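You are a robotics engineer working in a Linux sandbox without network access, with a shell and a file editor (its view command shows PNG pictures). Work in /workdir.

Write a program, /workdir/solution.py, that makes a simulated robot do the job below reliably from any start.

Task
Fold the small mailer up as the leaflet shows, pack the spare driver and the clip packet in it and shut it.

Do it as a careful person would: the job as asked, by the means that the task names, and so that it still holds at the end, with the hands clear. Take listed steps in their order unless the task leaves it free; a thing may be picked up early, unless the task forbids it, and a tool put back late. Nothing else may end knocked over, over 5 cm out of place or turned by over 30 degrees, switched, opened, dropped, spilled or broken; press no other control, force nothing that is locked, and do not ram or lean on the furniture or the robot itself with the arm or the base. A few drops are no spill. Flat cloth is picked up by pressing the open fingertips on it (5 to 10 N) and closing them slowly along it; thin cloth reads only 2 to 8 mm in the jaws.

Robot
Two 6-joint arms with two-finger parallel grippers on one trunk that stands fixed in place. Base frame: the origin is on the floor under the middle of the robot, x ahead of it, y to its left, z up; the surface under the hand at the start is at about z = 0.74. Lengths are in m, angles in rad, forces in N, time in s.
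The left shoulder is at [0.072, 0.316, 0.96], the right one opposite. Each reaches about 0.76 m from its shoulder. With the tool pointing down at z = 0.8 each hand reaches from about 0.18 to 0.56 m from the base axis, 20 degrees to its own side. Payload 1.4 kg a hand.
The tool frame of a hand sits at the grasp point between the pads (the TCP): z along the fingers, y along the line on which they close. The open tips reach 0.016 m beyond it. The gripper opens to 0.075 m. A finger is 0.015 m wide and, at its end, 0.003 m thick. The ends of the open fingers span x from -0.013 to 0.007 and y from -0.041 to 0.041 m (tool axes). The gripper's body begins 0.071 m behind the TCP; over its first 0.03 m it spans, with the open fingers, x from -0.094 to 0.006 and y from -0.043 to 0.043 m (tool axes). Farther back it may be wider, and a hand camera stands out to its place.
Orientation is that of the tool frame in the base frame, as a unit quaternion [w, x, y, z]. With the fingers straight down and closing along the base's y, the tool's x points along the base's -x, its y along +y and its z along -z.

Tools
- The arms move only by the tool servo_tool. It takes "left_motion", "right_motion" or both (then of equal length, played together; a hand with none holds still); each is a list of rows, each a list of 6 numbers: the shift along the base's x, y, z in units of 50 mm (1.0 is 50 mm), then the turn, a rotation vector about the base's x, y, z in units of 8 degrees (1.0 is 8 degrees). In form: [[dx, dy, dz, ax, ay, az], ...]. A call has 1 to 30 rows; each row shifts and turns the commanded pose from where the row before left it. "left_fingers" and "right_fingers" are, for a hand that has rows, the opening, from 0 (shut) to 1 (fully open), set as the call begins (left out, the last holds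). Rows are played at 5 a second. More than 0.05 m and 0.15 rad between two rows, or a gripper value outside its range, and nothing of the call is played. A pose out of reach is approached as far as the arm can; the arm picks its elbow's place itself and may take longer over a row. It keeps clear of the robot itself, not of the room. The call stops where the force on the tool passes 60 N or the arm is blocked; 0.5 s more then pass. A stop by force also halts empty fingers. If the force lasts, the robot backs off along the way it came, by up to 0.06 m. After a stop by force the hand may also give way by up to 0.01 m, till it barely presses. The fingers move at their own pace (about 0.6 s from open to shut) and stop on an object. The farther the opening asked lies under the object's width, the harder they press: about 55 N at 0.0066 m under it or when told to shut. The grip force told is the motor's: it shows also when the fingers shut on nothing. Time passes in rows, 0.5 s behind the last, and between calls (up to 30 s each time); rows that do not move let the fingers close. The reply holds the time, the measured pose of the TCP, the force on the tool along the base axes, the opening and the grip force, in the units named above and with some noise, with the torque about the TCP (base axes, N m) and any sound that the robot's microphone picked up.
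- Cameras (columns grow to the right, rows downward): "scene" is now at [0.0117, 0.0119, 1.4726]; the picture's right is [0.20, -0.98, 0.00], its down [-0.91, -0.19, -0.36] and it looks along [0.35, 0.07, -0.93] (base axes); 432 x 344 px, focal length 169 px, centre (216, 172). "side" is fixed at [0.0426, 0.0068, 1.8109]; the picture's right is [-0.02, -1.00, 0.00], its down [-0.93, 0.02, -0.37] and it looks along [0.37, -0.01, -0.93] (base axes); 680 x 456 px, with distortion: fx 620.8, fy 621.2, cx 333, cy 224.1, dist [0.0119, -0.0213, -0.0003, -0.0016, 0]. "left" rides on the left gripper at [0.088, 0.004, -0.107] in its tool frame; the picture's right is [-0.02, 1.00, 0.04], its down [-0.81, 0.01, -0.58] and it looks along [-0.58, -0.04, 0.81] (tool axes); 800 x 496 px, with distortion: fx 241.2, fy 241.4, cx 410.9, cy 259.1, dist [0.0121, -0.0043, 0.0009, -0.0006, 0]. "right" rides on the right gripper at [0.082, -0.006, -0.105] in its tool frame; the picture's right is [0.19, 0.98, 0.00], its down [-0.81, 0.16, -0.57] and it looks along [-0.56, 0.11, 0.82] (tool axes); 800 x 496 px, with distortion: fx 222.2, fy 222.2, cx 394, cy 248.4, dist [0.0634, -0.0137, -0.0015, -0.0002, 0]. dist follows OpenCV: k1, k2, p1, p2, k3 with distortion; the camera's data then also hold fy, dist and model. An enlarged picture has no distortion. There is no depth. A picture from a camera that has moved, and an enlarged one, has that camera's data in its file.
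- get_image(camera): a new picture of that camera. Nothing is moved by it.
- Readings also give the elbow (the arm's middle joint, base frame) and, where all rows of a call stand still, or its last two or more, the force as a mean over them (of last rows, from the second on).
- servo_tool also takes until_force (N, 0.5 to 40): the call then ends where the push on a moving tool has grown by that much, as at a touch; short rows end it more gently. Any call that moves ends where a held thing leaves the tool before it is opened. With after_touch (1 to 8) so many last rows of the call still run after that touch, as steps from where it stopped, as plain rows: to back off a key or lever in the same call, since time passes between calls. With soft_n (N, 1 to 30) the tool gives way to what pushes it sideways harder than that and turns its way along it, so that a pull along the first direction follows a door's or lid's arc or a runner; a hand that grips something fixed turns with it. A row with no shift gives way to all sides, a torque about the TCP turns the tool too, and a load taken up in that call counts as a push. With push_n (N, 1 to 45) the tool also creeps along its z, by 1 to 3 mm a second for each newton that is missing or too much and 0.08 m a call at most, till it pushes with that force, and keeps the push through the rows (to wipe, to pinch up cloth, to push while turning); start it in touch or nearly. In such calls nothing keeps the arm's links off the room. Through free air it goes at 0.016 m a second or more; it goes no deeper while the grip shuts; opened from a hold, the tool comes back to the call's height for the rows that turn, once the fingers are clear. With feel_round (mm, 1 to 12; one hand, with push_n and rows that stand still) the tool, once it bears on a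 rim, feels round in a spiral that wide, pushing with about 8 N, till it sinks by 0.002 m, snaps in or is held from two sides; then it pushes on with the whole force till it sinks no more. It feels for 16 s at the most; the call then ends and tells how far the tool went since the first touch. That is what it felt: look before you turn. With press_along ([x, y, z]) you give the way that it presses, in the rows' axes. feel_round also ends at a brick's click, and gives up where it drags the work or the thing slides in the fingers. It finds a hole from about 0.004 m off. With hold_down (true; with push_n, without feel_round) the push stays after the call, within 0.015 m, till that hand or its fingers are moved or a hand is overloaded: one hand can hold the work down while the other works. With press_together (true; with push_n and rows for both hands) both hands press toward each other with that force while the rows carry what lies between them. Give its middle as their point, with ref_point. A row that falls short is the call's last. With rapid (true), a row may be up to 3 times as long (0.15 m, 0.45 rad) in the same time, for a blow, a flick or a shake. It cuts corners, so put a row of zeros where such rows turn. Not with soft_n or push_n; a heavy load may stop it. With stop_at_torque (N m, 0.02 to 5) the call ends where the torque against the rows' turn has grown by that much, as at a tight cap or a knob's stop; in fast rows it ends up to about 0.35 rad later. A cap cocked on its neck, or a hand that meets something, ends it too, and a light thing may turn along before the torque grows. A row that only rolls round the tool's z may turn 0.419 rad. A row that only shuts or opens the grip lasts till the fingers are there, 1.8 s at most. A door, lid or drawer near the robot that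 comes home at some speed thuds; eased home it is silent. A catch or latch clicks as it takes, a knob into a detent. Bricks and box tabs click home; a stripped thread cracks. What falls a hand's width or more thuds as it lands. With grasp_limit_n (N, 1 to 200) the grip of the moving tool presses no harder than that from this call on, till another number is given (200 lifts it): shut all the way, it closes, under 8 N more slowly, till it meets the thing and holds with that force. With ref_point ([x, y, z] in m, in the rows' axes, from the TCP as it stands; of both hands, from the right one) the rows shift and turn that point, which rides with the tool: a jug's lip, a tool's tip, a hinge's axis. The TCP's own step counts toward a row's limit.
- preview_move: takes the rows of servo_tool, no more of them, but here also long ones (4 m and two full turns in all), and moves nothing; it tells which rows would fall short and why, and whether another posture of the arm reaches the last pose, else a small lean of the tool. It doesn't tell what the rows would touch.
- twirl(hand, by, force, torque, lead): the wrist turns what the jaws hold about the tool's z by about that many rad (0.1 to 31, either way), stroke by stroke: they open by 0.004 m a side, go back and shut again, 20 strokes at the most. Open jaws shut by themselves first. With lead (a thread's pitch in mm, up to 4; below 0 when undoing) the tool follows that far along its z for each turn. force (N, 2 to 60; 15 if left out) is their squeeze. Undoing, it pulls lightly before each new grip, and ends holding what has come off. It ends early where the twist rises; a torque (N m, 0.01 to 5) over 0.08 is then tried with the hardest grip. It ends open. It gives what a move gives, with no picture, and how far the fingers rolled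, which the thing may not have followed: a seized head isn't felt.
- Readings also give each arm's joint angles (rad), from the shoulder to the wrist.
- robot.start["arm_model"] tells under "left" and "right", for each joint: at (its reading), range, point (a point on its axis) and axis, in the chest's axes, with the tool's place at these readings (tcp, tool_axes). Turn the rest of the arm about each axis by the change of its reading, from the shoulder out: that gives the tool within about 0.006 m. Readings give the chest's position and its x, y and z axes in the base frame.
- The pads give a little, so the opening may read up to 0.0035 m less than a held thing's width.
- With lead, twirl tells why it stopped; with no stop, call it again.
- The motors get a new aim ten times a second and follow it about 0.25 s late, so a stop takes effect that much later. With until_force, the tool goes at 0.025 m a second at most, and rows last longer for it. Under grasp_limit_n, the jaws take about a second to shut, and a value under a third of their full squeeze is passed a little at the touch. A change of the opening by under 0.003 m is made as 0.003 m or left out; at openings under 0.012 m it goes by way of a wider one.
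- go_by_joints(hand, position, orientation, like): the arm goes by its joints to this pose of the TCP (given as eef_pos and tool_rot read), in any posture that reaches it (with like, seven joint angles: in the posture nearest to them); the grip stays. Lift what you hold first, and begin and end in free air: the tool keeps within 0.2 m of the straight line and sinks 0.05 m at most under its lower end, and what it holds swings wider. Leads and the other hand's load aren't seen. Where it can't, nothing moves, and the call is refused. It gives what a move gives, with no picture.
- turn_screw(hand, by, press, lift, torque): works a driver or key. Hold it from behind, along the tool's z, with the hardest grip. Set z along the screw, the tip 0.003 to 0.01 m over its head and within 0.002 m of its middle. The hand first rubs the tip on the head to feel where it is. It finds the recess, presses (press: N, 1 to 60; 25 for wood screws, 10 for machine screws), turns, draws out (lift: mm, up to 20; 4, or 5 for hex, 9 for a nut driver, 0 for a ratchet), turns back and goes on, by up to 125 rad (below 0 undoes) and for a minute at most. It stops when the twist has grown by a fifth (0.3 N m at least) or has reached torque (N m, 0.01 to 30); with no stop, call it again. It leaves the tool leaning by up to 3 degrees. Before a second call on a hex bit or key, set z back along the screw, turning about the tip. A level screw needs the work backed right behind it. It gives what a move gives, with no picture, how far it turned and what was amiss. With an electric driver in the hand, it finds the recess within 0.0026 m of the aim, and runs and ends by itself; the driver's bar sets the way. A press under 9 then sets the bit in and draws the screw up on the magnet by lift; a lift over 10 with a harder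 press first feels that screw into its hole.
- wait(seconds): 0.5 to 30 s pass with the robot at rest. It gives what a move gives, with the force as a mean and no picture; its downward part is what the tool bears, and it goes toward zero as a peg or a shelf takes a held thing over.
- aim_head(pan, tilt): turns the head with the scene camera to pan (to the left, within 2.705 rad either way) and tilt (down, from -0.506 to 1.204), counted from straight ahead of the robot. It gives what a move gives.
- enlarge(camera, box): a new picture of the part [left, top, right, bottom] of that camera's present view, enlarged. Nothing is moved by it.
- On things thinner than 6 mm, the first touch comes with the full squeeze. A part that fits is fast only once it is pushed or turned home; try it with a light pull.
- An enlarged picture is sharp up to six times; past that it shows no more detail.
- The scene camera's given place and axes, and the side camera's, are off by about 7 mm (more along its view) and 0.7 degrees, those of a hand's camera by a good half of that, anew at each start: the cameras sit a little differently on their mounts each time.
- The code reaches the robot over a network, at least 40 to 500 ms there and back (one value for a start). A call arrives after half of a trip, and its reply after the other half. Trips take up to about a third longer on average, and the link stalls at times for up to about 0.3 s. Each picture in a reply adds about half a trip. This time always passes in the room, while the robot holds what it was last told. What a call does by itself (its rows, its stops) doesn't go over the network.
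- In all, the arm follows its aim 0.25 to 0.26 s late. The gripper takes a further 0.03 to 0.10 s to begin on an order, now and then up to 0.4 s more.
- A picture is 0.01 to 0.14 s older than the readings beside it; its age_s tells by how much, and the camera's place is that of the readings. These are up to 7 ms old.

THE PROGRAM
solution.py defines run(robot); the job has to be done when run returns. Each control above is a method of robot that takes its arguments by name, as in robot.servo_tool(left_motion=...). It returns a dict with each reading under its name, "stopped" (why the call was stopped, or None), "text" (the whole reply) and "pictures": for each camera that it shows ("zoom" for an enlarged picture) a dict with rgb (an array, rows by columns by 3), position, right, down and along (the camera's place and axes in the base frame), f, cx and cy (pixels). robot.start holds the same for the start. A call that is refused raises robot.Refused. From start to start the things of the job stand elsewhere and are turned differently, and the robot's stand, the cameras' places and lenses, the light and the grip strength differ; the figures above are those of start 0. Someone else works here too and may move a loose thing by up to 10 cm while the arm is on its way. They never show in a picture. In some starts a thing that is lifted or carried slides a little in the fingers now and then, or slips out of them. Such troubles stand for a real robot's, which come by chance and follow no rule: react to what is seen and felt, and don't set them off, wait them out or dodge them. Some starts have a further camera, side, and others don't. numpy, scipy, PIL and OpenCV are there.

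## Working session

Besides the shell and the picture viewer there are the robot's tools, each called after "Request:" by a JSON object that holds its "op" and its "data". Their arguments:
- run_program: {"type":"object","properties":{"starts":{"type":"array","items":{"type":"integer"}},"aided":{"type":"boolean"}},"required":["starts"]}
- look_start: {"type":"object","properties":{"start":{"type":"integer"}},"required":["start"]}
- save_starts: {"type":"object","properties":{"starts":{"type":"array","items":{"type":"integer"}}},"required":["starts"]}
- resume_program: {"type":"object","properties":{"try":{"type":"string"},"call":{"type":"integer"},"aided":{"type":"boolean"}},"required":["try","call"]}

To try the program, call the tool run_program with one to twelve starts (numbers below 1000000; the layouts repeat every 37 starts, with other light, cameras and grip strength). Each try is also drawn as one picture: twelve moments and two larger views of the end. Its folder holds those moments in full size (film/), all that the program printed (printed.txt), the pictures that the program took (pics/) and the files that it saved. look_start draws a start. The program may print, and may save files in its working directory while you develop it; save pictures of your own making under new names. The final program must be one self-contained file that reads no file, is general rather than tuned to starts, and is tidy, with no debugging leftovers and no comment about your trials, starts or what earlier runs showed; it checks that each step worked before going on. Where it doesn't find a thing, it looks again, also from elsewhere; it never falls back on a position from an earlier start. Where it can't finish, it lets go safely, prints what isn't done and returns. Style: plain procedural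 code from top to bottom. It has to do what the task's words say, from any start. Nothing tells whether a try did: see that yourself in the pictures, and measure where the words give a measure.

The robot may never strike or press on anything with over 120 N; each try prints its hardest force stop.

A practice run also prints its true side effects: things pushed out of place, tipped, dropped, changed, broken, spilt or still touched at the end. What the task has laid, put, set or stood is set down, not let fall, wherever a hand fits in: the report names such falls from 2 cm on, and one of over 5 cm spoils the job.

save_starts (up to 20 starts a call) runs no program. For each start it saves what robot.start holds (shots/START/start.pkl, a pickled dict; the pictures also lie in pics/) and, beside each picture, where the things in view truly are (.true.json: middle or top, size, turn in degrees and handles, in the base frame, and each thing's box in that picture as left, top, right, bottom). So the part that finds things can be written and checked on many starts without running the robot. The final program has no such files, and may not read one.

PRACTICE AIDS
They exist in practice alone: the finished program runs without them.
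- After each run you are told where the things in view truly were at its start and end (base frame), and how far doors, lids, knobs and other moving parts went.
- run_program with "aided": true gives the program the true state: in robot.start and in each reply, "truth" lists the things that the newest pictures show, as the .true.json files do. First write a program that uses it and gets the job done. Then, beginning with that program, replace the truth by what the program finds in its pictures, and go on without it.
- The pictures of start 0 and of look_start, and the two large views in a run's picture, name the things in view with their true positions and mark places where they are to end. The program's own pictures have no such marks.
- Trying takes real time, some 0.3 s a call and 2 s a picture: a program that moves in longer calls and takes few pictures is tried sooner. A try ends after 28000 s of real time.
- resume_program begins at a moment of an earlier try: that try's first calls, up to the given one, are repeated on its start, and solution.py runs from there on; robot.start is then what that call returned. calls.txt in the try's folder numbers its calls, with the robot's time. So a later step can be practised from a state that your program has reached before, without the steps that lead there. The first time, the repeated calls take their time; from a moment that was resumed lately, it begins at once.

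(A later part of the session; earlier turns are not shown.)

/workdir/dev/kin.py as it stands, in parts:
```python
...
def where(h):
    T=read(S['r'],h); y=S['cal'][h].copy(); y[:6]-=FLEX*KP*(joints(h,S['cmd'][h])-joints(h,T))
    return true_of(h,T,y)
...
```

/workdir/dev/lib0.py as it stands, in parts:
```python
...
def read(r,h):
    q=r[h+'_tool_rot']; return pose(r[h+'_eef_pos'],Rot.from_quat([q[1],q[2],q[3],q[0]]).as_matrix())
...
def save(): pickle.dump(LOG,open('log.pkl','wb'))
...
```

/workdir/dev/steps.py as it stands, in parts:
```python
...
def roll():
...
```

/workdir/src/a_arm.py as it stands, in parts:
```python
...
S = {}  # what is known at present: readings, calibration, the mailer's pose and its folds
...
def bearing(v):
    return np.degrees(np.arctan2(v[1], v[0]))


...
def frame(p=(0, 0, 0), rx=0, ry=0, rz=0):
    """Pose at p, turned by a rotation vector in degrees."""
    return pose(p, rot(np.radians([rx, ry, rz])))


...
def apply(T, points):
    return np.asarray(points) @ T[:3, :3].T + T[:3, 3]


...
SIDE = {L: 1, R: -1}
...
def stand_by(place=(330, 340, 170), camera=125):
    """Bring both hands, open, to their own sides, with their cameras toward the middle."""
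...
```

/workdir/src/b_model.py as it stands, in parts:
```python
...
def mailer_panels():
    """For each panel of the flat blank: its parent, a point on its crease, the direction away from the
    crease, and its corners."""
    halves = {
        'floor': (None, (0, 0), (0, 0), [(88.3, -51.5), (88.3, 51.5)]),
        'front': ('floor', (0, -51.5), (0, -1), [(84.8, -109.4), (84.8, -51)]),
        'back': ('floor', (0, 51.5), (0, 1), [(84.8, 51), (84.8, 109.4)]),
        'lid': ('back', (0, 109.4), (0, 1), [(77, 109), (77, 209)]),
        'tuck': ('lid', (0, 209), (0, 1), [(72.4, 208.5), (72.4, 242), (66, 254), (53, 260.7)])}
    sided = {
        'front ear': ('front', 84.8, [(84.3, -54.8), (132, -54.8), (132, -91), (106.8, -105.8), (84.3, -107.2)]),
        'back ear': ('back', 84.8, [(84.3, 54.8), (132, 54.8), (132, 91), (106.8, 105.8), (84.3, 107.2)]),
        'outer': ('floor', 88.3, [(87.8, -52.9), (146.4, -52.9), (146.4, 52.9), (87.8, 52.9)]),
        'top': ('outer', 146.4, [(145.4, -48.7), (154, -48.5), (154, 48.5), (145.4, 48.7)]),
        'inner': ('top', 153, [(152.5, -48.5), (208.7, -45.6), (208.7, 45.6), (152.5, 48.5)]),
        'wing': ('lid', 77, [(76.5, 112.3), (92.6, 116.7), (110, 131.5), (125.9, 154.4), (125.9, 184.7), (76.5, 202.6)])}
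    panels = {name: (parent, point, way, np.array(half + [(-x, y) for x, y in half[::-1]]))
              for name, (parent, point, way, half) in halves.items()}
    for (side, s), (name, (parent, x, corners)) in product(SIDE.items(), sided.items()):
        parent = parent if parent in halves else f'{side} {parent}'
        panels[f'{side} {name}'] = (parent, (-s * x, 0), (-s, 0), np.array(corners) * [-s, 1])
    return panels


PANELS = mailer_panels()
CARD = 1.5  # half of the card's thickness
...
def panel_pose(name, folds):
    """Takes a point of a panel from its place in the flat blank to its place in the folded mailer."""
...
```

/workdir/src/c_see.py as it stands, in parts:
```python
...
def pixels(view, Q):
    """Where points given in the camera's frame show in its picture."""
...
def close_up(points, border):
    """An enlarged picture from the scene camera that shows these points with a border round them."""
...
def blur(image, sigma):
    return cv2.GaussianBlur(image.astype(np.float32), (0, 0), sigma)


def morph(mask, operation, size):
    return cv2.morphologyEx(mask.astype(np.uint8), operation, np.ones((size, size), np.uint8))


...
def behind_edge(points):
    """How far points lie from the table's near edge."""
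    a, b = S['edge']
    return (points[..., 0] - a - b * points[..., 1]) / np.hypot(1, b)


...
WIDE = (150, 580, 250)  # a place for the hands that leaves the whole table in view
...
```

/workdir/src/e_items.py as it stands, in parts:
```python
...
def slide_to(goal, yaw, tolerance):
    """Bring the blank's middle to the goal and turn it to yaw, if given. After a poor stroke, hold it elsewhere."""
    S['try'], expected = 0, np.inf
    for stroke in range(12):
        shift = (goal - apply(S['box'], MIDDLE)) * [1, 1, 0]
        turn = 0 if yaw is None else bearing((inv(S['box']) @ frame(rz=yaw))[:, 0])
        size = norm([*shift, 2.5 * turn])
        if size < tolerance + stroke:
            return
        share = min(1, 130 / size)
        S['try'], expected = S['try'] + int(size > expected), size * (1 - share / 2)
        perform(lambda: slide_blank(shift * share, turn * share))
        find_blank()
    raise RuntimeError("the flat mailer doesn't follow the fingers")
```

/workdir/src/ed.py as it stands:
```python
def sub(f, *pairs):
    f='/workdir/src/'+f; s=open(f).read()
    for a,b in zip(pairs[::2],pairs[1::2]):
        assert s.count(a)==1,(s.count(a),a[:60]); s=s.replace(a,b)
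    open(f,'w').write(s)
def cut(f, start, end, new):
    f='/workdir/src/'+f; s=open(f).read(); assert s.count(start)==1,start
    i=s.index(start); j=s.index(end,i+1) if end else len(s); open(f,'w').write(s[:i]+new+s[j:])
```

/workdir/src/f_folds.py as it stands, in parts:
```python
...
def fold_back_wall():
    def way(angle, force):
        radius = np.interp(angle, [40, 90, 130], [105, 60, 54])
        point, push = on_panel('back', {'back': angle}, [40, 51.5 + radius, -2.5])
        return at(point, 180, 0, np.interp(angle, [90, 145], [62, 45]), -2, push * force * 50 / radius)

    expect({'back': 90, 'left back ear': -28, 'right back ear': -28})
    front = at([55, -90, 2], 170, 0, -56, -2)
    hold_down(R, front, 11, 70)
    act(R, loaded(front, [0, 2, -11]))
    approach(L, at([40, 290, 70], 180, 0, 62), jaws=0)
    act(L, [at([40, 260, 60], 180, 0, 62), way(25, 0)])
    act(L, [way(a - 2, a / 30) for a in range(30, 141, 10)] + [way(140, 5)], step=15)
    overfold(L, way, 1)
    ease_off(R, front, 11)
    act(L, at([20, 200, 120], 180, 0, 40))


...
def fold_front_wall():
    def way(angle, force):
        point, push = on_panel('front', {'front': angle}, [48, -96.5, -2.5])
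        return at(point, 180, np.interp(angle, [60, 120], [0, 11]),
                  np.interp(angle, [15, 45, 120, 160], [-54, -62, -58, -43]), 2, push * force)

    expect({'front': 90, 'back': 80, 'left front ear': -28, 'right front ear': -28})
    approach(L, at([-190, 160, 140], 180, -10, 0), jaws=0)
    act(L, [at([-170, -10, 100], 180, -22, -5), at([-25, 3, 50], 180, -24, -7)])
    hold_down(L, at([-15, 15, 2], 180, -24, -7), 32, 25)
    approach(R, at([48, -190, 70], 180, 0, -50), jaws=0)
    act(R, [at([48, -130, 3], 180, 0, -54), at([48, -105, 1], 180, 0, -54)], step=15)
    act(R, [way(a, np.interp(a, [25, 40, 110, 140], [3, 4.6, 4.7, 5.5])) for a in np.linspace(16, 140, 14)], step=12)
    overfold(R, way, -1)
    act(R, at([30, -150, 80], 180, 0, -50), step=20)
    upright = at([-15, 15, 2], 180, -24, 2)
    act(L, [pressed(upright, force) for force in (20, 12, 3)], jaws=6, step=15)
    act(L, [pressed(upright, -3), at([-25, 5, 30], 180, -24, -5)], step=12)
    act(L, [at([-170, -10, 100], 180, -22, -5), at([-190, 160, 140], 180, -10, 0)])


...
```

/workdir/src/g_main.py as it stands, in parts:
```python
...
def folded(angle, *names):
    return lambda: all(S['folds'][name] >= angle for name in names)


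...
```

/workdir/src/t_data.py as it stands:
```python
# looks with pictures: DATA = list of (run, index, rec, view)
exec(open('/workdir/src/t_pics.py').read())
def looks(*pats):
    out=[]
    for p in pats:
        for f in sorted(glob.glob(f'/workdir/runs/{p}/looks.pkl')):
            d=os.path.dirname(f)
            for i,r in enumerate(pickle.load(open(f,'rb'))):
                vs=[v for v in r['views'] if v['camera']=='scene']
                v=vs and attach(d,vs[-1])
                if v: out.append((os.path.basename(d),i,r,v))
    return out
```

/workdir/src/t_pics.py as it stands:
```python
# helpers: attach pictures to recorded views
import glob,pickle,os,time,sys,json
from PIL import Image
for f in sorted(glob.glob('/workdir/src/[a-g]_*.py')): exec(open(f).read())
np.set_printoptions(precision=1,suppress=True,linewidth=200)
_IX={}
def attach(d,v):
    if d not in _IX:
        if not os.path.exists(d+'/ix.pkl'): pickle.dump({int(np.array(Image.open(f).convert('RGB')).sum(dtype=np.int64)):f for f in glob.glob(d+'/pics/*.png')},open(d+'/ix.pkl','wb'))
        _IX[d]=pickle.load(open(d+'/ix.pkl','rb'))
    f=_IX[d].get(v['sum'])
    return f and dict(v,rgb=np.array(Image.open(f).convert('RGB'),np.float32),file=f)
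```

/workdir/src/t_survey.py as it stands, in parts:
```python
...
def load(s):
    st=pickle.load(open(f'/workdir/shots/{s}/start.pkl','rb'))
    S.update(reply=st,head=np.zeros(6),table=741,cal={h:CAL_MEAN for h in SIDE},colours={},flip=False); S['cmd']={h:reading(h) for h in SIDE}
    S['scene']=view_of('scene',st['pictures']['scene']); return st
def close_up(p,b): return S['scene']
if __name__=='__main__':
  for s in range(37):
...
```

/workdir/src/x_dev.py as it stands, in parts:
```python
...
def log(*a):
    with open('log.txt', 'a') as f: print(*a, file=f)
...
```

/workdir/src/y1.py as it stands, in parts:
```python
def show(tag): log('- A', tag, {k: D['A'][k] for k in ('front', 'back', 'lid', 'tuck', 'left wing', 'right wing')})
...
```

View /workdir/v/a.png

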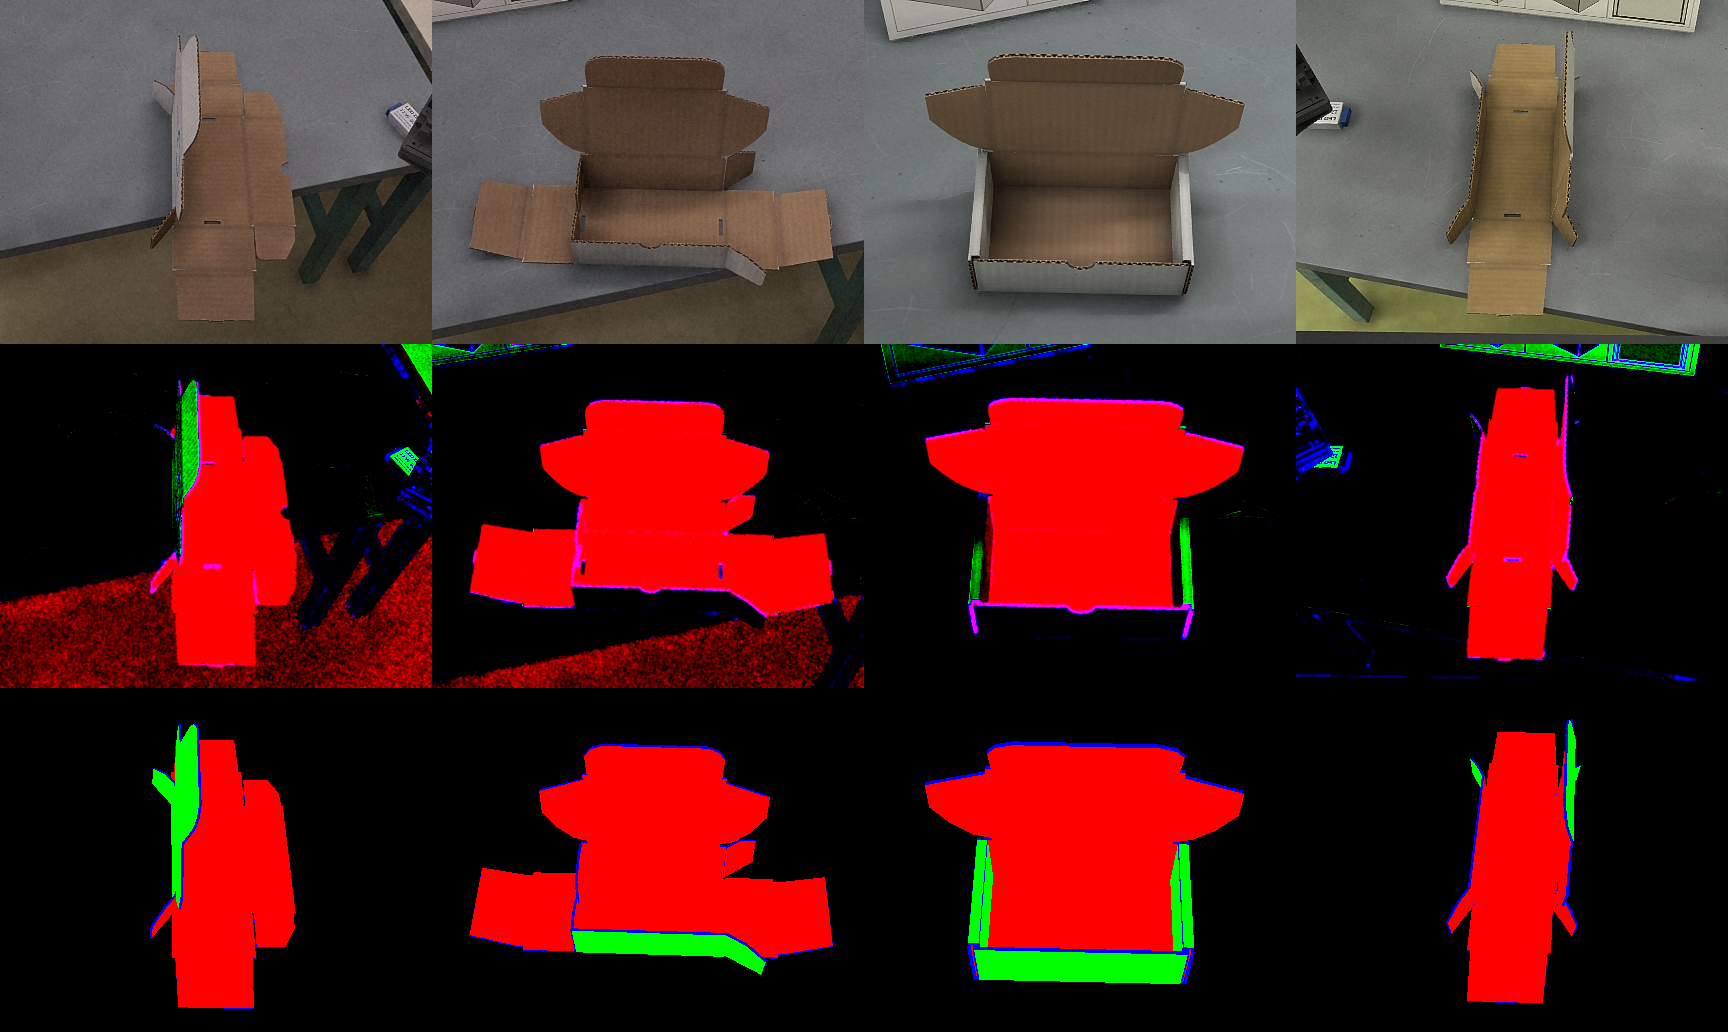

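```bash
cd /workdir; cat > src/d_track.py <<'E'


# ---------------------------------------------------------------- seeing how the mailer stands
# The mailer is drawn as the scene camera would show it, and its pose and folds are fitted to the picture.
# Both are compared by three marks: brown card, bright white card, and the flutes in a cut edge.

NOTHING, INSIDE, OUTSIDE, CUT = range(4)
MARKS = np.array([[0, 0, 0], [1, 0, 0], [0, 0, 0], [1, 0, .8]], np.float32)


def solid(name):
    """A panel's faces as planes, the kind of each face, and the panel's corners."""
    corners = PANELS[name][3]
    creases = [(point, way) for other, (parent, point, way, _) in PANELS.items() if parent and name in (other, parent)]
    planes, kinds = [(0, 0, 1, -CARD), (0, 0, -1, -CARD)], [INSIDE, OUTSIDE]
    for a, b in zip(corners, np.roll(corners, -1, 0)):
        out = (b - a)[::-1] * [1, -1] / norm(b - a)
        planes.append(np.sign(out @ (a - corners.mean(0))) * np.r_[out, 0, -out @ a])
        kinds.append(OUTSIDE if any(abs(((a + b) / 2 - point) @ way) < 1.5 for point, way in creases) else CUT)
    return np.array(planes), np.array(kinds), np.array([(x, y, z) for x, y in corners for z in (-CARD, CARD)])


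SOLIDS = {name: solid(name) for name in PANELS}


def mailer_corners(folds):
    return np.concatenate([apply(S['box'] @ panel_pose(name, folds), SOLIDS[name][2]) for name in PANELS])


def marks_in(view, shrink):
    """The view at a smaller scale, with each pixel's marks and its ray. The rays are scattered a little within
    their pixels, so that a drawn edge moves smoothly."""
    table, card = S['colours']['scene']
    tint, warmth = np.log((view['rgb'] + 4) / (table + 4)), np.log((card + 4) / (table + 4)) @ [1, -1, 0]
    brown = blur(tint @ [1, -1, 0], .6) / warmth
    v, u = np.indices(brown.shape)
    ends = pixels(view, apply(view['base'], [(S['edge'][0] + S['edge'][1] * y, y, S['table']) for y in (600, -600)]))
    below = v > np.interp(u, *ends.T)
    ground = np.where(below, np.clip(np.median(np.r_[0, brown[below & (brown < .8)]]), .2, .7), .2)
    brown = np.clip(1.7 * (brown - ground) / (1 - ground) - .3, 0, 1)
    white = np.clip((tint[..., 2] - .13) / .18, 0, 1) * (1 - brown)
    pits = cv2.morphologyEx(np.log(view['rgb'].mean(2) + 15), cv2.MORPH_BLACKHAT, np.ones((5, 5), np.uint8))
    flutes = np.clip(4 * blur(np.clip(pits - .15, 0, .5), .8), 0, .8) * morph(brown > .6, cv2.MORPH_DILATE, 3)
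    marks = cv2.resize(np.dstack([brown, white, flutes]).astype(np.float32), None, fx=1 / shrink, fy=1 / shrink,
                       interpolation=cv2.INTER_AREA)
    f, cx, cy = (view[key] / shrink for key in ('f', 'cx', 'cy'))
    v, u = np.indices(marks.shape[:2])
    rays = [(u + (.618 * v + .5) % 1 - cx) / f, (v + (.618 * u + .5) % 1 - cy) / f, np.ones(u.shape)]
    return dict(view, f=f, cx=cx, cy=cy, marks=marks, rays=np.array(rays, np.float32))


def draw_mailer(view, box, folds):
    """The marks that the mailer would show. White card that faces sideways may be bright or not."""
    depth, marks = np.full(view['marks'].shape[:2], np.inf, np.float32), np.zeros_like(view['marks'])
    for name, (planes, kinds, corners) in SOLIDS.items():
        T = box @ panel_pose(name, folds)
        uv = pixels(view, apply(view['base'] @ T, corners))
        (u0, v0), (u1, v1) = np.clip([uv.min(0), uv.max(0) + 2], 0, 9999).astype(int)
        faces = (planes @ inv(view['base'] @ T)).astype(np.float32)
        outward = np.tensordot(faces[:, :3], view['rays'][:, v0:v1, u0:u1], 1) + np.float32(1e-12)
        crossing = -faces[:, 3, None, None] / outward
        entry = crossing * (outward < 0)
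        near, window = entry.max(0), np.s_[v0:v1, u0:u1]
        hit = near < np.minimum(np.where(outward > 0, crossing, np.inf).min(0), depth[window])
        face = entry[:, hit].argmax(0)
        lit = np.clip(3 * planes[:, :3] @ T[2, :3] - 1.5, 0, 1)
        shown = MARKS[kinds[face]]
        shown[:, 1] = (kinds[face] == OUTSIDE) * np.maximum(lit[face], view['marks'][window][hit, 1])
        depth[window][hit], marks[window][hit] = near[hit], shown
    return marks


def fit_mailer(view, names):
    """The pose and the folds, of which the named ones are free, that match a picture best, and the misfit in mm2."""
    coarse, fine = marks_in(view, 3), marks_in(view, 1)
    before, likely = (np.array([0, 0, 0] + [{**S['folds'], **more}[name] for name in names], float)
                      for more in ({}, S['expected']))
    spread = np.array([15, 15, 8] + [12 if name in S['expected'] else 3 for name in names])
    doubt = np.array([10, 10, 10] + [10 if name in S['expected'] else 25 for name in names])
    steps = np.diag([1, 1, .5] + [.7 if name in ('back', 'lid') else 2 for name in names])

    def state(x):
        return S['box'] @ frame([x[0], x[1], 0], rz=x[2]), {**S['folds'], **dict(zip(names, x[3:]))}

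    def misses(x, picture):
        size = 2 * apply(view['base'], S['box'][:3, 3])[2] / picture['f']
        surprise = np.sign(x - likely) * np.sqrt(doubt * np.log1p(((x - likely) / spread) ** 2))
        return np.r_[size * cv2.pyrDown(draw_mailer(picture, *state(x)) - picture['marks']).ravel(), surprise]

    def best(guesses, picture):
        return min(guesses, key=lambda x: norm(misses(x, picture)))

    def refine(x, picture, moves, rounds):
        for _ in range(rounds):
            J = np.array([misses(x + move, picture) - misses(x - move, picture) for move in moves]) / 2
            change = np.linalg.solve(J @ J.T + .3 * np.eye(len(J)), -J @ misses(x, picture)) @ moves
            x = best([x + t * change for t in (0, .4, 1, 2, 4)], picture)
        return x

    def search(x):
        for k in (0, 1, 2, 0, 1):
            x = best([x + t * steps[k] for t in np.arange(-5, 5.1, .5) ** 3 * 1.5], coarse)
        x = refine(x, coarse, 3 * steps[:3], 2)
        for k in np.nonzero(spread == 12)[0]:
            x = best([x] + [np.r_[x[:k], angle, x[k + 1:]] for angle in range(-42, 120, 7)], coarse)
        return refine(x, coarse, 3 * steps, 3)

    x = best([search(before + t * (likely - before)) for t in ((1, .5, 0) if S['expected'] else (1,))], coarse)
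    x = refine(x, fine, steps, 3)
    return (*state(x), norm(misses(x, fine)) ** 2)


def look():
    """See where the mailer is and how far its creases stand folded."""
    held = [f'{side} {name}' for side in S['locked'] for name in ('front ear', 'back ear', 'top', 'inner')]
    names = [name for name in PANELS if name not in held + ['floor']]
    for border in (50, 250, 250):
        if border > 50:
            stand_by(WIDE, 180)
            S['box'] = fit_mailer(close_up(mailer_corners(S['folds']), border), names)[0]
        corners = np.r_[mailer_corners(S['folds']), mailer_corners({**S['folds'], **S['expected']})]
        box, folds, misfit = fit_mailer(close_up(corners, 50), names)
        if misfit < 4000:
            S.update(box=box, folds=folds, expected={})
            return
    raise RuntimeError("it can't be made out any more")
E
cat > src/t_track.py <<'E'
# t_track.py MODE PATTERN... ; MODE: n normal, d displaced, f failed step (picture of the look before)
import os; os.environ['OMP_NUM_THREADS']=os.environ['OPENBLAS_NUM_THREADS']='1'
exec(open('/workdir/src/t_data.py').read()); cv2.setNumThreads(1)
from multiprocessing import Pool
def short(k): return k.replace('left ', 'L').replace('right ', 'R').replace('front ear', 'fe').replace('back ear', 'be')
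def setup(j,mode):
    run,i,r,v=DATA[j]; S.update(r['S']); prev=DATA[j-1] if i and DATA[j-1][0]==run else None
    if 'expected' not in r['S']:
        S['expected']={k:S['folds'][k] for k in S['changed']}; S['folds']={**S['folds'],**{k:prev[2]['A'][k] if prev else 0 for k in S['changed']}}
        S['locked']={s for s in SIDE if S['folds'][s+' inner']>85}
    if 'f' in mode:
        if not prev or not S['expected']: return
        r,v=prev[2:]
    if 'd' in mode:
        g=np.random.default_rng(j); S['box']=S['box']@frame([*g.uniform(-50,50,2),0],rz=g.uniform(-25,25))
    held = [f'{side} {name}' for side in S['locked'] for name in ('front ear', 'back ear', 'top', 'inner')]
    return r,v,[name for name in PANELS if name not in held + ['floor']]
def one(j):
    a=setup(j,MODE)
    if not a: return
    r,v,names=a; t=time.time(); box,folds,mis=fit_mailer(v,names); E=inv(r['B'])@box
    return j,np.r_[E[:2,3],bearing(E[:,0])],{k:(folds[k],r['A'].get(k,0)) for k in names},mis,time.time()-t,box,folds
if __name__=='__main__':
    MODE=sys.argv[1]; DATA=[x for x in looks(*sys.argv[2:]) if 'B' in x[2]]; TH=float(os.environ.get('TH',5))
    out=[o for o in Pool(2).map(one,range(len(DATA)),1) if o]; pickle.dump(out,open('/tmp/track.pkl','wb'))
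    for j,e,A,mis,t,_,_ in out:
        bad=[f'{short(k)}={a:.0f}/{b:.0f}' for k,(a,b) in A.items() if abs(a-b)>TH*(.5 if k in('front','back') else 2 if 'top' in k or 'inner' in k else 1)]
        if bad or abs(e).max()>TH*.4 or mis>2500: print(j,DATA[j][0],DATA[j][2]['step'],e,'%.0f'%mis,*bad)
    print(len(out),'rms',np.sqrt(np.median([o[1]**2 for o in out],0))*1.48,'mis',np.percentile([o[3] for o in out],[10,50,90,100]),'t %.1f'%np.mean([o[4] for o in out]))
E
time python3 src/t_track.py n 079_start14 079_start9
```

```text
2 079_start14 fold_back_wall [-0.5  0.4  0.1] 3574 Rbe=-31/-38
3 079_start14 start_front_wall [-0.4  0.3  0. ] 3488
16 079_start14 roll_side [-0.1  0.2 -0.1] 717 Ltop=70/81 Linner=112/98
17 079_start14 <lambda> [-0.2  0.   0. ] 5447
21 079_start14 shut_lid [ 0.  -0.1 -0.1] 907 lid=105/91
24 079_start9 fold_back_wall [-0.1 -0.  -0.2] 5268
25 079_start9 start_front_wall [ 0.9  0.3 -0. ] 6109 Lwing=57/0
26 079_start9 fold_front_wall [-0.3 -0.5  0. ] 4488
27 079_start9 <lambda> [-0.4 -0.2  0.1] 8787
28 079_start9 start_side [-0.5  0.2  0.1] 8635
29 079_start9 start_side [-0.2  0.1  0.1] 9433
30 079_start9 fold_ears [-0.4  0.2 -0.1] 9565
31 079_start9 fold_ears [-0.3  0.1 -0. ] 12156
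32 079_start9 raise_side [-0.3  0.   0.1] 12281
33 079_start9 crease_side [-0.3  0.  -0.1] 8629
34 079_start9 straighten_walls [-0.3 -0.   0. ] 6314
35 079_start9 roll_side [-0.3  0.4  0.1] 4915
36 079_start9 raise_side [-0.3  0.2 -0. ] 4305
38 079_start9 roll_side [-0.5  0.5 -0.1] 1926 Ltop=37/81 Linner=140/98
39 079_start9 <lambda> [-0.5  0.2  0.2] 7148
40 079_start9 <lambda> [-0.6  0.1  0.1] 3199
43 079_start9 shut_lid [-0.5  0.6 -0.3] 1790 lid=51/71 tuck=95/103
44 079_start9 shut_lid [ 0.1  0.7 -0.1] 1792 lid=51/70 tuck=95/103
45 079_start9 shut_lid [-0.3  0.9  0.1] 1791 lid=50/70 tuck=95/103
46 079_start9 shut_lid [-0.4  1.   0.1] 1765 lid=50/70 tuck=95/103
47 rms [0.4 0.3 0.1] mis [  550.4  1871.5  8695.7 12281. ] t 3.4
real	1m21.529s
user	2m40.128s
sys	0m0.798s
```

```bash
cd /workdir; cat > /tmp/e.py <<'E'
exec(open('/workdir/src/ed.py').read())
sub('d_track.py',
'''White card that faces sideways may be bright or not."""
    depth, marks = np.full(view['marks'].shape[:2], np.inf, np.float32), np.zeros_like(view['marks'])''',
'''White card that faces sideways may be bright or not, and so may
    the surroundings. Also gives the pixels that the mailer covers."""
    depth, marks = np.full(view['marks'].shape[:2], np.inf, np.float32), view['marks'] * np.float32([0, .6, .4])''',
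'''        lit = np.clip(3 * planes[:, :3] @ T[2, :3] - 1.5, 0, 1)
        shown = MARKS[kinds[face]]
        shown[:, 1] = (kinds[face] == OUTSIDE) * np.maximum(lit[face], view['marks'][window][hit, 1])
        depth[window][hit], marks[window][hit] = near[hit], shown
    return marks
''',
'''        bright, area = (np.bincount(face, weights, len(kinds)) for weights in (view['marks'][window][hit, 1], None))
        white = np.clip(np.maximum(3 * planes[:, :3] @ T[2, :3] - 1.5, bright / (area + 1)), 0, 1)
        depth[window][hit] = near[hit]
        marks[window][hit] = np.c_[kinds != OUTSIDE, white * (kinds == OUTSIDE), .8 * (kinds == CUT)][face]
    return marks, depth < np.inf
''',
'''NOTHING, INSIDE, OUTSIDE, CUT = range(4)
MARKS = np.array([[0, 0, 0], [1, 0, 0], [0, 0, 0], [1, 0, .8]], np.float32)
''','''INSIDE, OUTSIDE, CUT = range(3)
''',
'''and the misfit in mm2."""''','''and the share
    of the mailer that still doesn't match."""''',
'''        return S['box'] @ frame([x[0], x[1], 0], rz=x[2]), {**S['folds'], **dict(zip(names, x[3:]))}
''','''        folds = {**S['folds'], **S['expected'], **dict(zip(names, x[3:]))}
        return S['box'] @ frame([x[0], x[1], 0], rz=x[2]), dict(folds, lid=min(folds['lid'], 92))
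''',
'''np.sqrt(doubt * np.log1p(((x - likely) / spread) ** 2))''','''np.sqrt(doubt * (np.hypot(1, (x - likely) / spread) - 1))''',
'''doubt = np.array([10, 10, 10] + [10 if name in S['expected'] else 25 for name in names])''','''doubt = np.where(spread > 3, 20, 50)''',
'''draw_mailer(picture, *state(x)) - picture''','''draw_mailer(picture, *state(x))[0] - picture''',
'''    return (*state(x), norm(misses(x, fine)) ** 2)''','''    marks, covered = draw_mailer(fine, *state(x))
    return (*state(x), np.mean(abs(marks - fine['marks'])[morph(covered, cv2.MORPH_DILATE, 9) > 0, :2].max(1) > .6))''',
'misfit < 4000','misfit < .1')
sub('t_track.py',"mis>2500","mis>.06","'%.0f'%mis","'%.2f'%mis","np.percentile([o[3] for o in out]","np.percentile([100*o[3] for o in out]")
E
python3 /tmp/e.py; time python3 src/t_track.py n '07[2-9]*' '08*'
```

```text
4 072_start1 fold_front_wall [0.4 0.3 0. ] 0.02 front=23/15 Lfe=-10/1
5 072_start1 fold_front_wall [0.3 0.3 0. ] 0.02 front=23/15 Lfe=-11/1
6 072_start1 fold_front_wall [0.1 0.4 0. ] 0.02 front=23/15 Lfe=-12/1
7 072_start1 fold_front_wall [0.4 0.3 0. ] 0.02 front=23/15 Lfe=-12/1
10 072_start2 fold_back_wall [-0.9 -0.   0.2] 0.02 Lbe=-23/-16
12 072_start2 fold_front_wall [-1.5  0.1  0. ] 0.02 Rfe=-25/1
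13 072_start2 fold_front_wall [-1.6  0.4  0. ] 0.02 front=18/14 Lfe=-6/0 Rfe=-22/1
14 072_start2 fold_front_wall [-1.7  0.2  0.1] 0.02 Rfe=-22/1
15 072_start2 fold_front_wall [-1.2  0.4  0. ] 0.02 front=17/14 Rfe=-26/1
18 072_start22 fold_back_wall [116.2  -5.1  17.1] 0.17 front=-56/0 back=101/92 lid=-16/-0 tuck=1/16 Lbe=-44/-35 Louter=19/-0 Rbe=31/-35 Rwing=21/0
19 072_start22 start_front_wall [-0.5  0.2 -0.1] 0.01 front=10/15
20 072_start22 fold_front_wall [-0.1  0.4 -0.1] 0.01 front=26/15 Lfe=-6/1 Rfe=-8/1
21 072_start22 fold_front_wall [-0.2  0.3 -0.1] 0.01 front=24/15 Lfe=-5/1 Rfe=-6/1
22 072_start22 fold_front_wall [-0.2  0.3 -0.1] 0.01 front=24/15 Lfe=-5/1 Rfe=-7/1
23 072_start22 fold_front_wall [-0.2  0.4 -0.1] 0.01 front=24/15 Lfe=-5/1 Rfe=-6/1
26 072_start25 fold_back_wall [-0.9 -0.5  0.1] 0.02 Rbe=-30/-38
38 072_start3 fold_back_wall [0.5 0.6 0.2] 0.02 Rbe=-15/-8
41 072_start3 fold_front_wall [-0.5  0.8  0.1] 0.02 front=17/12 Lfe=-36/1
42 072_start3 fold_front_wall [-0.3  0.7  0.1] 0.02 front=17/12 Lfe=-35/1
43 072_start3 fold_front_wall [-0.3  0.7  0.1] 0.02 front=16/12 Lfe=-36/1
44 072_start3 fold_front_wall [0.2 0.8 0.2] 0.02 front=16/12 Lfe=-33/1
68 075_start25 <lambda> [0.  0.3 0.1] 0.09
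69 075_start25 <lambda> [ 0.1 -0.   0.2] 0.07
70 075_start25 fold_tuck [ 0.   0.4 -0.1] 0.08
71 075_start25 fold_tuck [ 0.4  0.4 -0. ] 0.08
72 075_start25 fold_wings [0.2 0.6 0.2] 0.11
73 075_start25 shut_lid [ 0.4  0.1 -0.1] 0.07
76 076_start1 fold_back_wall [ 268.8 -228.2   42.2] 0.00 Lbe=-28/-38 Rbe=-27/-38
77 076_start1 start_front_wall [-0.4  1.2 -0.4] 0.04 front=19/15 back=87/85 Louter=9/0 Ltop=27/1 Linner=19/1
78 076_start1 fold_front_wall [ 0.4  0.5 -0.3] 0.03 Louter=6/0 Ltop=26/1 Linner=23/1
79 076_start1 fold_front_wall [-0.3  1.8 -0.5] 0.04 front=30/15 Lfe=-24/1 Louter=15/0 Ltop=25/1 Rfe=-6/0
80 076_start1 fold_front_wall [-0.2  1.9 -0.5] 0.04 front=30/15 Lfe=-23/1 Louter=16/0 Ltop=14/1 Linner=21/1
81 076_start1 fold_front_wall [-0.4  1.9 -0.6] 0.04 front=30/15 Lfe=-21/1 Louter=19/0 Ltop=15/1 Linner=16/1
84 076_start2 fold_back_wall [-1.1  1.3  0.6] 0.02 Router=13/1
85 076_start2 start_front_wall [-0.6  1.   0.7] 0.03 back=85/82 Router=11/1
86 076_start2 fold_front_wall [-0.6  1.2  0.6] 0.03 front=21/14 Rfe=-24/1 Router=12/1
87 076_start2 fold_front_wall [-0.5  1.   0.6] 0.03 front=21/14 Rfe=-25/1 Router=11/1
88 076_start2 fold_front_wall [-0.6  1.1  0.6] 0.03 front=21/14 Rfe=-24/1 Router=12/1
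89 076_start2 fold_front_wall [-0.6  1.1  0.6] 0.03 front=21/14 Rfe=-23/1 Router=11/1
92 076_start22 fold_back_wall [-0.4  2.6  0.9] 0.05 Lbe=-14/-28 Rfe=7/1 Rbe=65/-28 Router=17/0 Rtop=20/1 Rinner=20/1
93 076_start22 start_front_wall [0.3 2.3 0.6] 0.04 front=19/15 Router=18/0 Rtop=29/1
94 076_start22 fold_front_wall [0.7 2.3 0.6] 0.04 front=29/15 Lfe=-5/0 Rfe=-25/1 Router=16/0 Rtop=18/1 Rinner=23/1
95 076_start22 fold_front_wall [0.7 2.2 0.5] 0.04 front=30/15 Lfe=-5/0 Rfe=-27/1 Router=14/0 Rtop=23/1 Rinner=21/1
96 076_start22 fold_front_wall [0.5 2.4 0.6] 0.04 front=32/15 Lfe=-6/0 Rfe=-22/1 Router=18/0 Rtop=17/1 Rinner=21/1
97 076_start22 fold_front_wall [0.4 2.7 0.6] 0.04 front=29/15 Lfe=-6/0 Rfe=-22/1 Router=18/0 Rtop=19/1 Rinner=18/1
114 077_start22 roll_side [0.1 0.4 0. ] 0.02 Ltop=59/83 Linner=120/96
119 077_start22 <lambda> [-0.2  0.4 -0.1] 0.10
120 077_start22 <lambda> [-0.3  0.3 -0. ] 0.10
123 077_start22 fold_wings [-0.3  1.4 -0.1] 0.08
124 077_start22 shut_lid [0.2 0.8 0.1] 0.09
127 079_start14 fold_back_wall [-0.4  0.4  0.1] 0.02 Rbe=-26/-38
142 079_start14 <lambda> [-0.2 -0.1  0.1] 0.10
145 079_start14 fold_wings [ 0.   0.3 -0.1] 0.07
146 079_start14 shut_lid [ 0.   0.1 -0.1] 0.07
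149 079_start2 fold_back_wall [ 0.7 -0.1 -0.2] 0.02 Lbe=-28/-17
150 079_start2 start_front_wall [ 1.5  0.  -0.2] 0.01 front=17/14
152 079_start2 fold_front_wall [ 0.9 -1.  -0.1] 0.01 front=47/44
153 079_start2 fold_front_wall [-76.1  98.8 -90.9] 0.13 front=93/44 back=80/76 Lfe=-21/0 Rfe=-67/0 Router=21/0
154 079_start2 fold_front_wall [-1.2 -1.  -0.2] 0.12 tuck=35/17
171 079_start9 roll_side [-0.5  0.2 -0.1] 0.02 Ltop=46/81 Linner=132/98
172 079_start9 <lambda> [-0.5  0.1  0.2] 0.10
175 079_start9 fold_wings [-0.3  1.2  0.1] 0.09
176 079_start9 shut_lid [ 0.   1.  -0.3] 0.10
177 079_start9 shut_lid [-0.   1.1 -0.1] 0.10
178 079_start9 shut_lid [-0.   1.3  0.1] 0.10
179 079_start9 shut_lid [-0.3  1.3  0.1] 0.10
180 081_start9 square_wings [-0.7  0.6  0. ] 0.09 Rwing=88/103
181 081_start9 square_wings [-0.6  0.5 -0.2] 0.09
182 081_start9 square_wings [-0.7  0.5 -0.2] 0.08
183 081_start9 square_wings [-0.6  0.  -0.3] 0.07
184 082_start9 square_wings [-0.6  0.9  0. ] 0.09 Lwing=95/104
185 082_start9 square_wings [-0.5  0.9  0. ] 0.09 Lwing=91/104
186 082_start9 square_wings [-0.5  1.2  0.1] 0.09 Lwing=92/104
187 082_start9 square_wings [-0.6  0.9  0. ] 0.09 Lwing=96/104
188 083_start9 square_wing [-0.3  1.1  0.1] 0.08
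189 083_start9 square_wing [-0.7  0.9  0.1] 0.07
190 083_start9 shut_lid [   7.6 -194.8    1.8] 0.03 lid=91/71 tuck=94/103
191 083_start9 shut_lid [-0.5  1.3  0.1] 0.10
192 083_start9 shut_lid [-0.1  1.2 -0.1] 0.10
193 083_start9 shut_lid [0.1 1.2 0.1] 0.10
195 084_start9 fold_wings [-0.5  0.8  0.2] 0.09
196 084_start9 square_wing [-0.6  1.  -0.1] 0.07
197 084_start9 square_wing [-0.7  0.9 -0.3] 0.07
198 084_start9 shut_lid [-0.1  0.3 -0.3] 0.07 tuck=61/54 Louter=95/90
199 084_start9 shut_lid [-0.2 -0.9  0.1] 0.07 tuck=67/54 Louter=95/90
200 084_start9 shut_lid [-0.3 -0.   0. ] 0.08 tuck=61/54 Louter=95/90
201 084_start9 shut_lid [ 0.  -0.4 -0.2] 0.08 tuck=62/54 Louter=95/90
202 085_start9 square_wing [-0.6  1.1 -0.2] 0.08
203 085_start9 square_wing [-0.8  0.9  0.2] 0.07
204 085_start9 tuck_in [ 117.6 -227.9   15.7] 0.00 tuck=88/69
205 085_start9 tuck_in [-0.5  1.1 -0. ] 0.08 back=92/89
206 085_start9 tuck_in [ 123.6 -239.9   13.2] 0.07 lid=90/24 tuck=88/74 Rwing=90/97
207 085_start9 tuck_in [-0.7 -0.6 -0.1] 0.07
208 086_start9 tuck_in [-0.3  0.3 -0.1] 0.08
209 rms [0.4 0.5 0.1] mis [ 1.   1.7  8.7 17.5] t 3.9
real	6m50.252s
user	13m29.339s
sys	0m3.005s
```

```bash
cd /workdir; cat > src/t_tv.py <<'E'
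# t_tv.py MODE "PATTERNS" j j j : picture with fitted (yellow) and true (cyan) outlines, and the marks
__name__='x'; exec(open('/workdir/src/t_track.py').read())
DATA=[x for x in looks(*sys.argv[2].split()) if 'B' in x[2]]; O={o[0]:o for o in pickle.load(open('/tmp/track.pkl','rb'))}; cols=[]
for j in map(int,sys.argv[3:]):
    r,v,names=setup(j,sys.argv[1]); im=np.ascontiguousarray(v['rgb']).astype(np.uint8); m=(255*marks_in(v,1)['marks']).astype(np.uint8)
    for (B,A),c in ((O[j][5:],(255,255,0)),((r['B'],r['A']),(0,255,255))):
        for k,p in PANELS.items(): cv2.polylines(m,[np.int32(16*pixels(v,apply(v['base']@B@panel_pose(k,A),np.c_[p[3],0*p[3][:,0]])))],True,c,1,cv2.LINE_AA,4)
    cols.append(np.vstack([im,m]))
im=np.hstack(cols); s=min(1,1730/im.shape[1]); Image.fromarray(cv2.resize(im,None,fx=s,fy=s,interpolation=cv2.INTER_AREA)).save('/workdir/v/a.png')
E
python3 src/t_tv.py n '07[2-9]* 08*' 18 76 79 86 92 190
```

```text
(no output)
```

View /workdir/v/a.png

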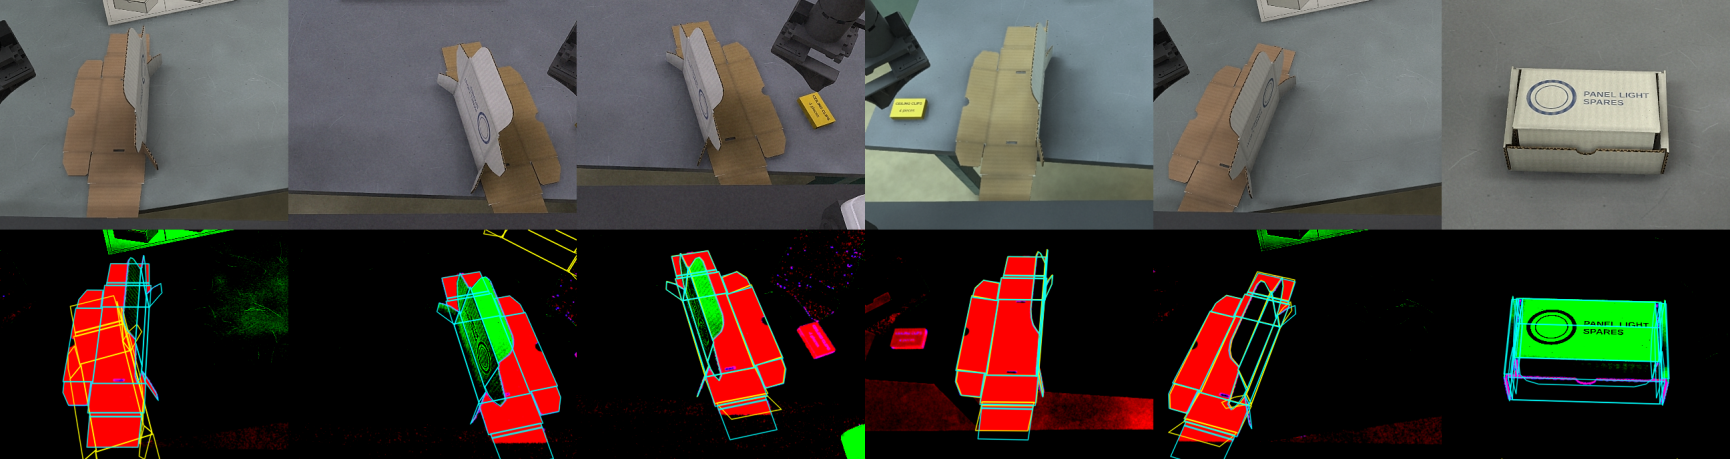

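```bash
cd /workdir; cat > /tmp/e.py <<'E'
exec(open('/workdir/src/ed.py').read())
sub('d_track.py',
'''    ends = pixels(view, apply(view['base'], [(S['edge'][0] + S['edge'][1] * y, y, S['table']) for y in (600, -600)]))
    below = v > np.interp(u, *ends.T)
    ground = np.where(below, np.clip(np.median(np.r_[0, brown[below & (brown < .8)]]), .2, .7), .2)
''','''    floor = (behind_edge(on_table(view, u, v)) < 0) & (on_table(view, u, v)[..., 0] > CHEST)
    ground = np.where(floor, np.clip(np.median(np.r_[0, brown[floor & (brown < .8)]]), .2, .7), .2)
''',
'''    white = np.clip((tint[..., 2] - .13) / .18, 0, 1) * (1 - brown)
''','''    unprinted = cv2.morphologyEx(blur(tint[..., 2], 1), cv2.MORPH_CLOSE, np.ones((7, 7), np.uint8))
    white = np.clip((unprinted - .13) / .18, 0, 1) * (1 - brown)
''',
'''    f, cx, cy = (view[key] / shrink for key in ('f', 'cx', 'cy'))
    v, u = np.indices(marks.shape[:2])
    rays = [(u + (.618 * v + .5) % 1 - cx) / f, (v + (.618 * u + .5) % 1 - cy) / f, np.ones(u.shape)]
    return dict(view, f=f, cx=cx, cy=cy, marks=marks, rays=np.array(rays, np.float32))
''','''    view = dict(view, marks=marks, **{key: view[key] / shrink for key in ('f', 'cx', 'cy')})
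    v, u = np.indices(marks.shape[:2])
    return dict(view, rays=rays(view, u + .618 * v % 1 - .5, v + .618 * u % 1 - .5),
                hidden=on_table(view, u, v)[..., 0] < CHEST)
''',
'''def marks_in(''','''def rays(view, u, v):
    return np.float32([(u + .5 - view['cx']) / view['f'], (v + .5 - view['cy']) / view['f'], np.ones(np.shape(u))])


def on_table(view, u, v):
    """The points at the table's height that these pixels show."""
    camera = inv(view['base'])
    along = np.moveaxis(rays(view, u, v), 0, -1) @ camera[:3, :3].T
    return camera[:3, 3] + along * (S['table'] - camera[2, 3]) / along[..., 2:]


def marks_in(''',
'''INSIDE, OUTSIDE, CUT = range(3)
''','''INSIDE, OUTSIDE, CUT = range(3)
CHEST = 245  # the robot's chest hides the table up to this x
''',
'''np.full(view['marks'].shape[:2], np.inf, np.float32), view''','''np.where(view['hidden'], 0, np.inf), view''',
'''    return marks, depth < np.inf
''','''    return marks, (depth > 0) & (depth < np.inf)


def best_shift(view, box, folds):
    """By how much the mailer has to be shifted for its marks to fall on those in the picture."""
    marks, covered = draw_mailer(view, box, folds)
    padded = np.pad(view['marks'], ((45, 45), (45, 45), (0, 0)))
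    score = cv2.matchTemplate(padded, marks * covered[..., None] * np.float32([1, .3, 1]), cv2.TM_CCORR)
    uv = pixels(view, apply(view['base'], box[:3, 3]))
    return on_table(view, *(uv + cv2.minMaxLoc(score)[3] - 45)) - box[:3, 3]
''',
'''        for k in (0, 1, 2, 0, 1):
            x = best([x + t * steps[k] for t in np.arange(-5, 5.1, .5) ** 3 * 1.5], coarse)
        x = refine(x, coarse, 3 * steps[:3], 2)
''','''        turned = [x + t * abs(t) * steps[2] for t in range(-18, 19, 2)]
        shifted = [np.r_[(best_shift(coarse, *state(y)) @ S['box'][:3, :2]), y[2:]] for y in turned]
        x = refine(best([x] + shifted, coarse), coarse, 3 * steps[:3], 3)
''',
'''else 3 for name in names])''','''else 5 for name in names])''',
'''np.where(spread > 3, 20, 50)''','''np.where(spread > 5, 10, 70)''',
'''(np.hypot(1, (x - likely) / spread) - 1))''','''np.log1p(((x - likely) / spread) ** 2))''')
sub('t_track.py',"mis>.06","mis>.11","2 if 'top' in k or 'inner' in k else 1)","9 if 'top' in k or 'inner' in k else 2.5 if b<0 else 1)")
E
python3 /tmp/e.py; cat > /tmp/c.py <<'E'
__name__='x'; exec(open('/workdir/src/t_track.py').read())
DATA=[x for x in looks('07[2-9]*','08*') if 'B' in x[2]]
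for j,row in ((18,217),(76,214),(79,185),(86,201),(92,213)):
    r,v,n=setup(j,'n'); print(on_table(v,216,row*1.5),end=' ')
E
python3 /tmp/c.py;  python3 src/t_track.py n '072_start22' '076_start[12]' 079_start2 '08[345]*'
```

```text
[187.8  77.3 738.6] [185.8 -71.3 748.7] [ 185.6 -185.1  748.7] [190.  138.9 749.5] [186.1  76.4 738.8] 3 072_start22 start_front_wall [-0.9  0.1 -0.1] 0.02 front=9/15
4 072_start22 fold_front_wall [-0.7  0.1 -0.1] 0.02 front=8/15
5 072_start22 fold_front_wall [-0.8  0.3 -0.2] 0.02 Rfe=-34/1
6 072_start22 fold_front_wall [-0.9  0.3 -0.2] 0.02 front=12/15 Rfe=-33/1
7 072_start22 fold_front_wall [-1.   0.2 -0.1] 0.02 front=8/15
12 076_start1 fold_front_wall [ 0.8 -0.6 -0. ] 0.04 front=12/15 Lfe=-5/1
13 076_start1 fold_front_wall [ 0.9 -0.5 -0. ] 0.04 front=12/15 Lfe=-6/1
14 076_start1 fold_front_wall [ 0.8 -0.8  0. ] 0.04 front=10/15
15 076_start1 fold_front_wall [ 0.8 -0.4 -0. ] 0.04 Lfe=-8/1
20 076_start2 fold_front_wall [ 0.2 -0.1  0. ] 0.03 Rfe=-29/1
21 076_start2 fold_front_wall [ 0.4 -0.1  0. ] 0.03 Rfe=-34/1
22 076_start2 fold_front_wall [-0.1 -0.1 -0. ] 0.03 Rfe=-29/1
23 076_start2 fold_front_wall [ 0.3 -0.1  0.1] 0.03 Rfe=-33/1
26 079_start2 fold_back_wall [ 0.2 -0.2 -0.1] 0.03 Lbe=-31/-17
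27 079_start2 start_front_wall [-0.1 -0.1 -0.2] 0.02 front=11/14
30 079_start2 fold_front_wall [-50.7 -36.8 157. ] 0.11 front=39/44 back=92/76 lid=-22/-0 tuck=-32/17 Lfe=-28/0 Rfe=72/0 Router=-24/0 Rwing=-37/0
31 079_start2 fold_front_wall [-3.9  4.4  2.2] 0.14 front=39/44 back=7/76 Lfe=6/0 Rfe=27/0 Router=-9/0 Rwing=28/0
42 084_start9 shut_lid [ 0.1  0.4 -0.3] 0.05 tuck=69/54 Louter=95/90
43 084_start9 shut_lid [-0.2  0.3  0.1] 0.05 tuck=68/54 Louter=95/90
44 084_start9 shut_lid [-0.4  0.8  0. ] 0.05 tuck=62/54 Louter=95/90
45 084_start9 shut_lid [ 0.   0.2 -0.3] 0.05 tuck=67/54 Louter=95/90
49 085_start9 tuck_in [-0.6  1.4  0.1] 0.09 back=92/89 Rwing=87/95
52 rms [0.7 0.4 0.1] mis [ 1.6  4.   8.4 14.1] t 3.7
```

```bash
cd /workdir; cat > /tmp/e.py <<'E'
exec(open('/workdir/src/ed.py').read())
sub('d_track.py','CHEST = 245','CHEST = 200',
'''        return np.r_[size * cv2.pyrDown(draw_mailer(picture, *state(x))[0] - picture['marks']).ravel(), surprise]
''','''        sunk = np.minimum(mailer_corners(state(x)[1])[:, 2] - S['table'] + 2, 0)
        return np.r_[size * cv2.pyrDown(draw_mailer(picture, *state(x))[0] - picture['marks']).ravel(), surprise, sunk]
''')
E
python3 /tmp/e.py; python3 src/t_track.py f '072_start22' '072_start25' '076_start2' 079_start9 079_start14
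```

```text
4 072_start22 fold_front_wall [-0.8 -0.  -0.1] 0.02 front=7/15
5 072_start22 fold_front_wall [-0.8  0.2 -0.1] 0.02 front=7/15
7 072_start22 fold_front_wall [-0.8  0.1 -0.1] 0.02 front=8/15
24 076_start2 fold_front_wall [-0.2  0.2 -0. ] 0.03 front=17/14
32 079_start9 fold_front_wall [-0.   0.1 -0.1] 0.01 front=18/14
49 079_start9 shut_lid [-0.4  1.3  0.1] 0.10 tuck=100/92
50 079_start9 shut_lid [ 1.2  1.6 -0.5] 0.06 back=94/91 Louter=95/90
57 079_start14 fold_front_wall [-0.5  0.3  0. ] 0.01 front=18/13
63 rms [0.5 0.2 0.1] mis [1.  1.4 5.4 9.7] t 4.4
```

```bash
cd /workdir; python3 src/t_tv.py f '072_start22 072_start25 076_start2 079_start9 079_start14' 4 57; python3 -c "
from PIL import Image; import pickle
a=Image.open('/workdir/v/a.png'); o=Image.new('RGB',(1680,900))
for i,b in enumerate([(130,30,270,330),(130,374,270,674),(570,30,710,330),(570,374,710,674)]): o.paste(a.crop(b).resize((420,900),Image.BICUBIC),(420*i,0))
o.save('/workdir/v/a.png')
for o in pickle.load(open('/tmp/track.pkl','rb')):
  if o[0] in(4,57): print({k:round(a) for k,(a,b) in o[2].items() if 'front' in k})"
```

```text
{'front': 7, 'left front ear': 3, 'right front ear': 3}
{'front': 18, 'left front ear': -1, 'right front ear': -2}
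```

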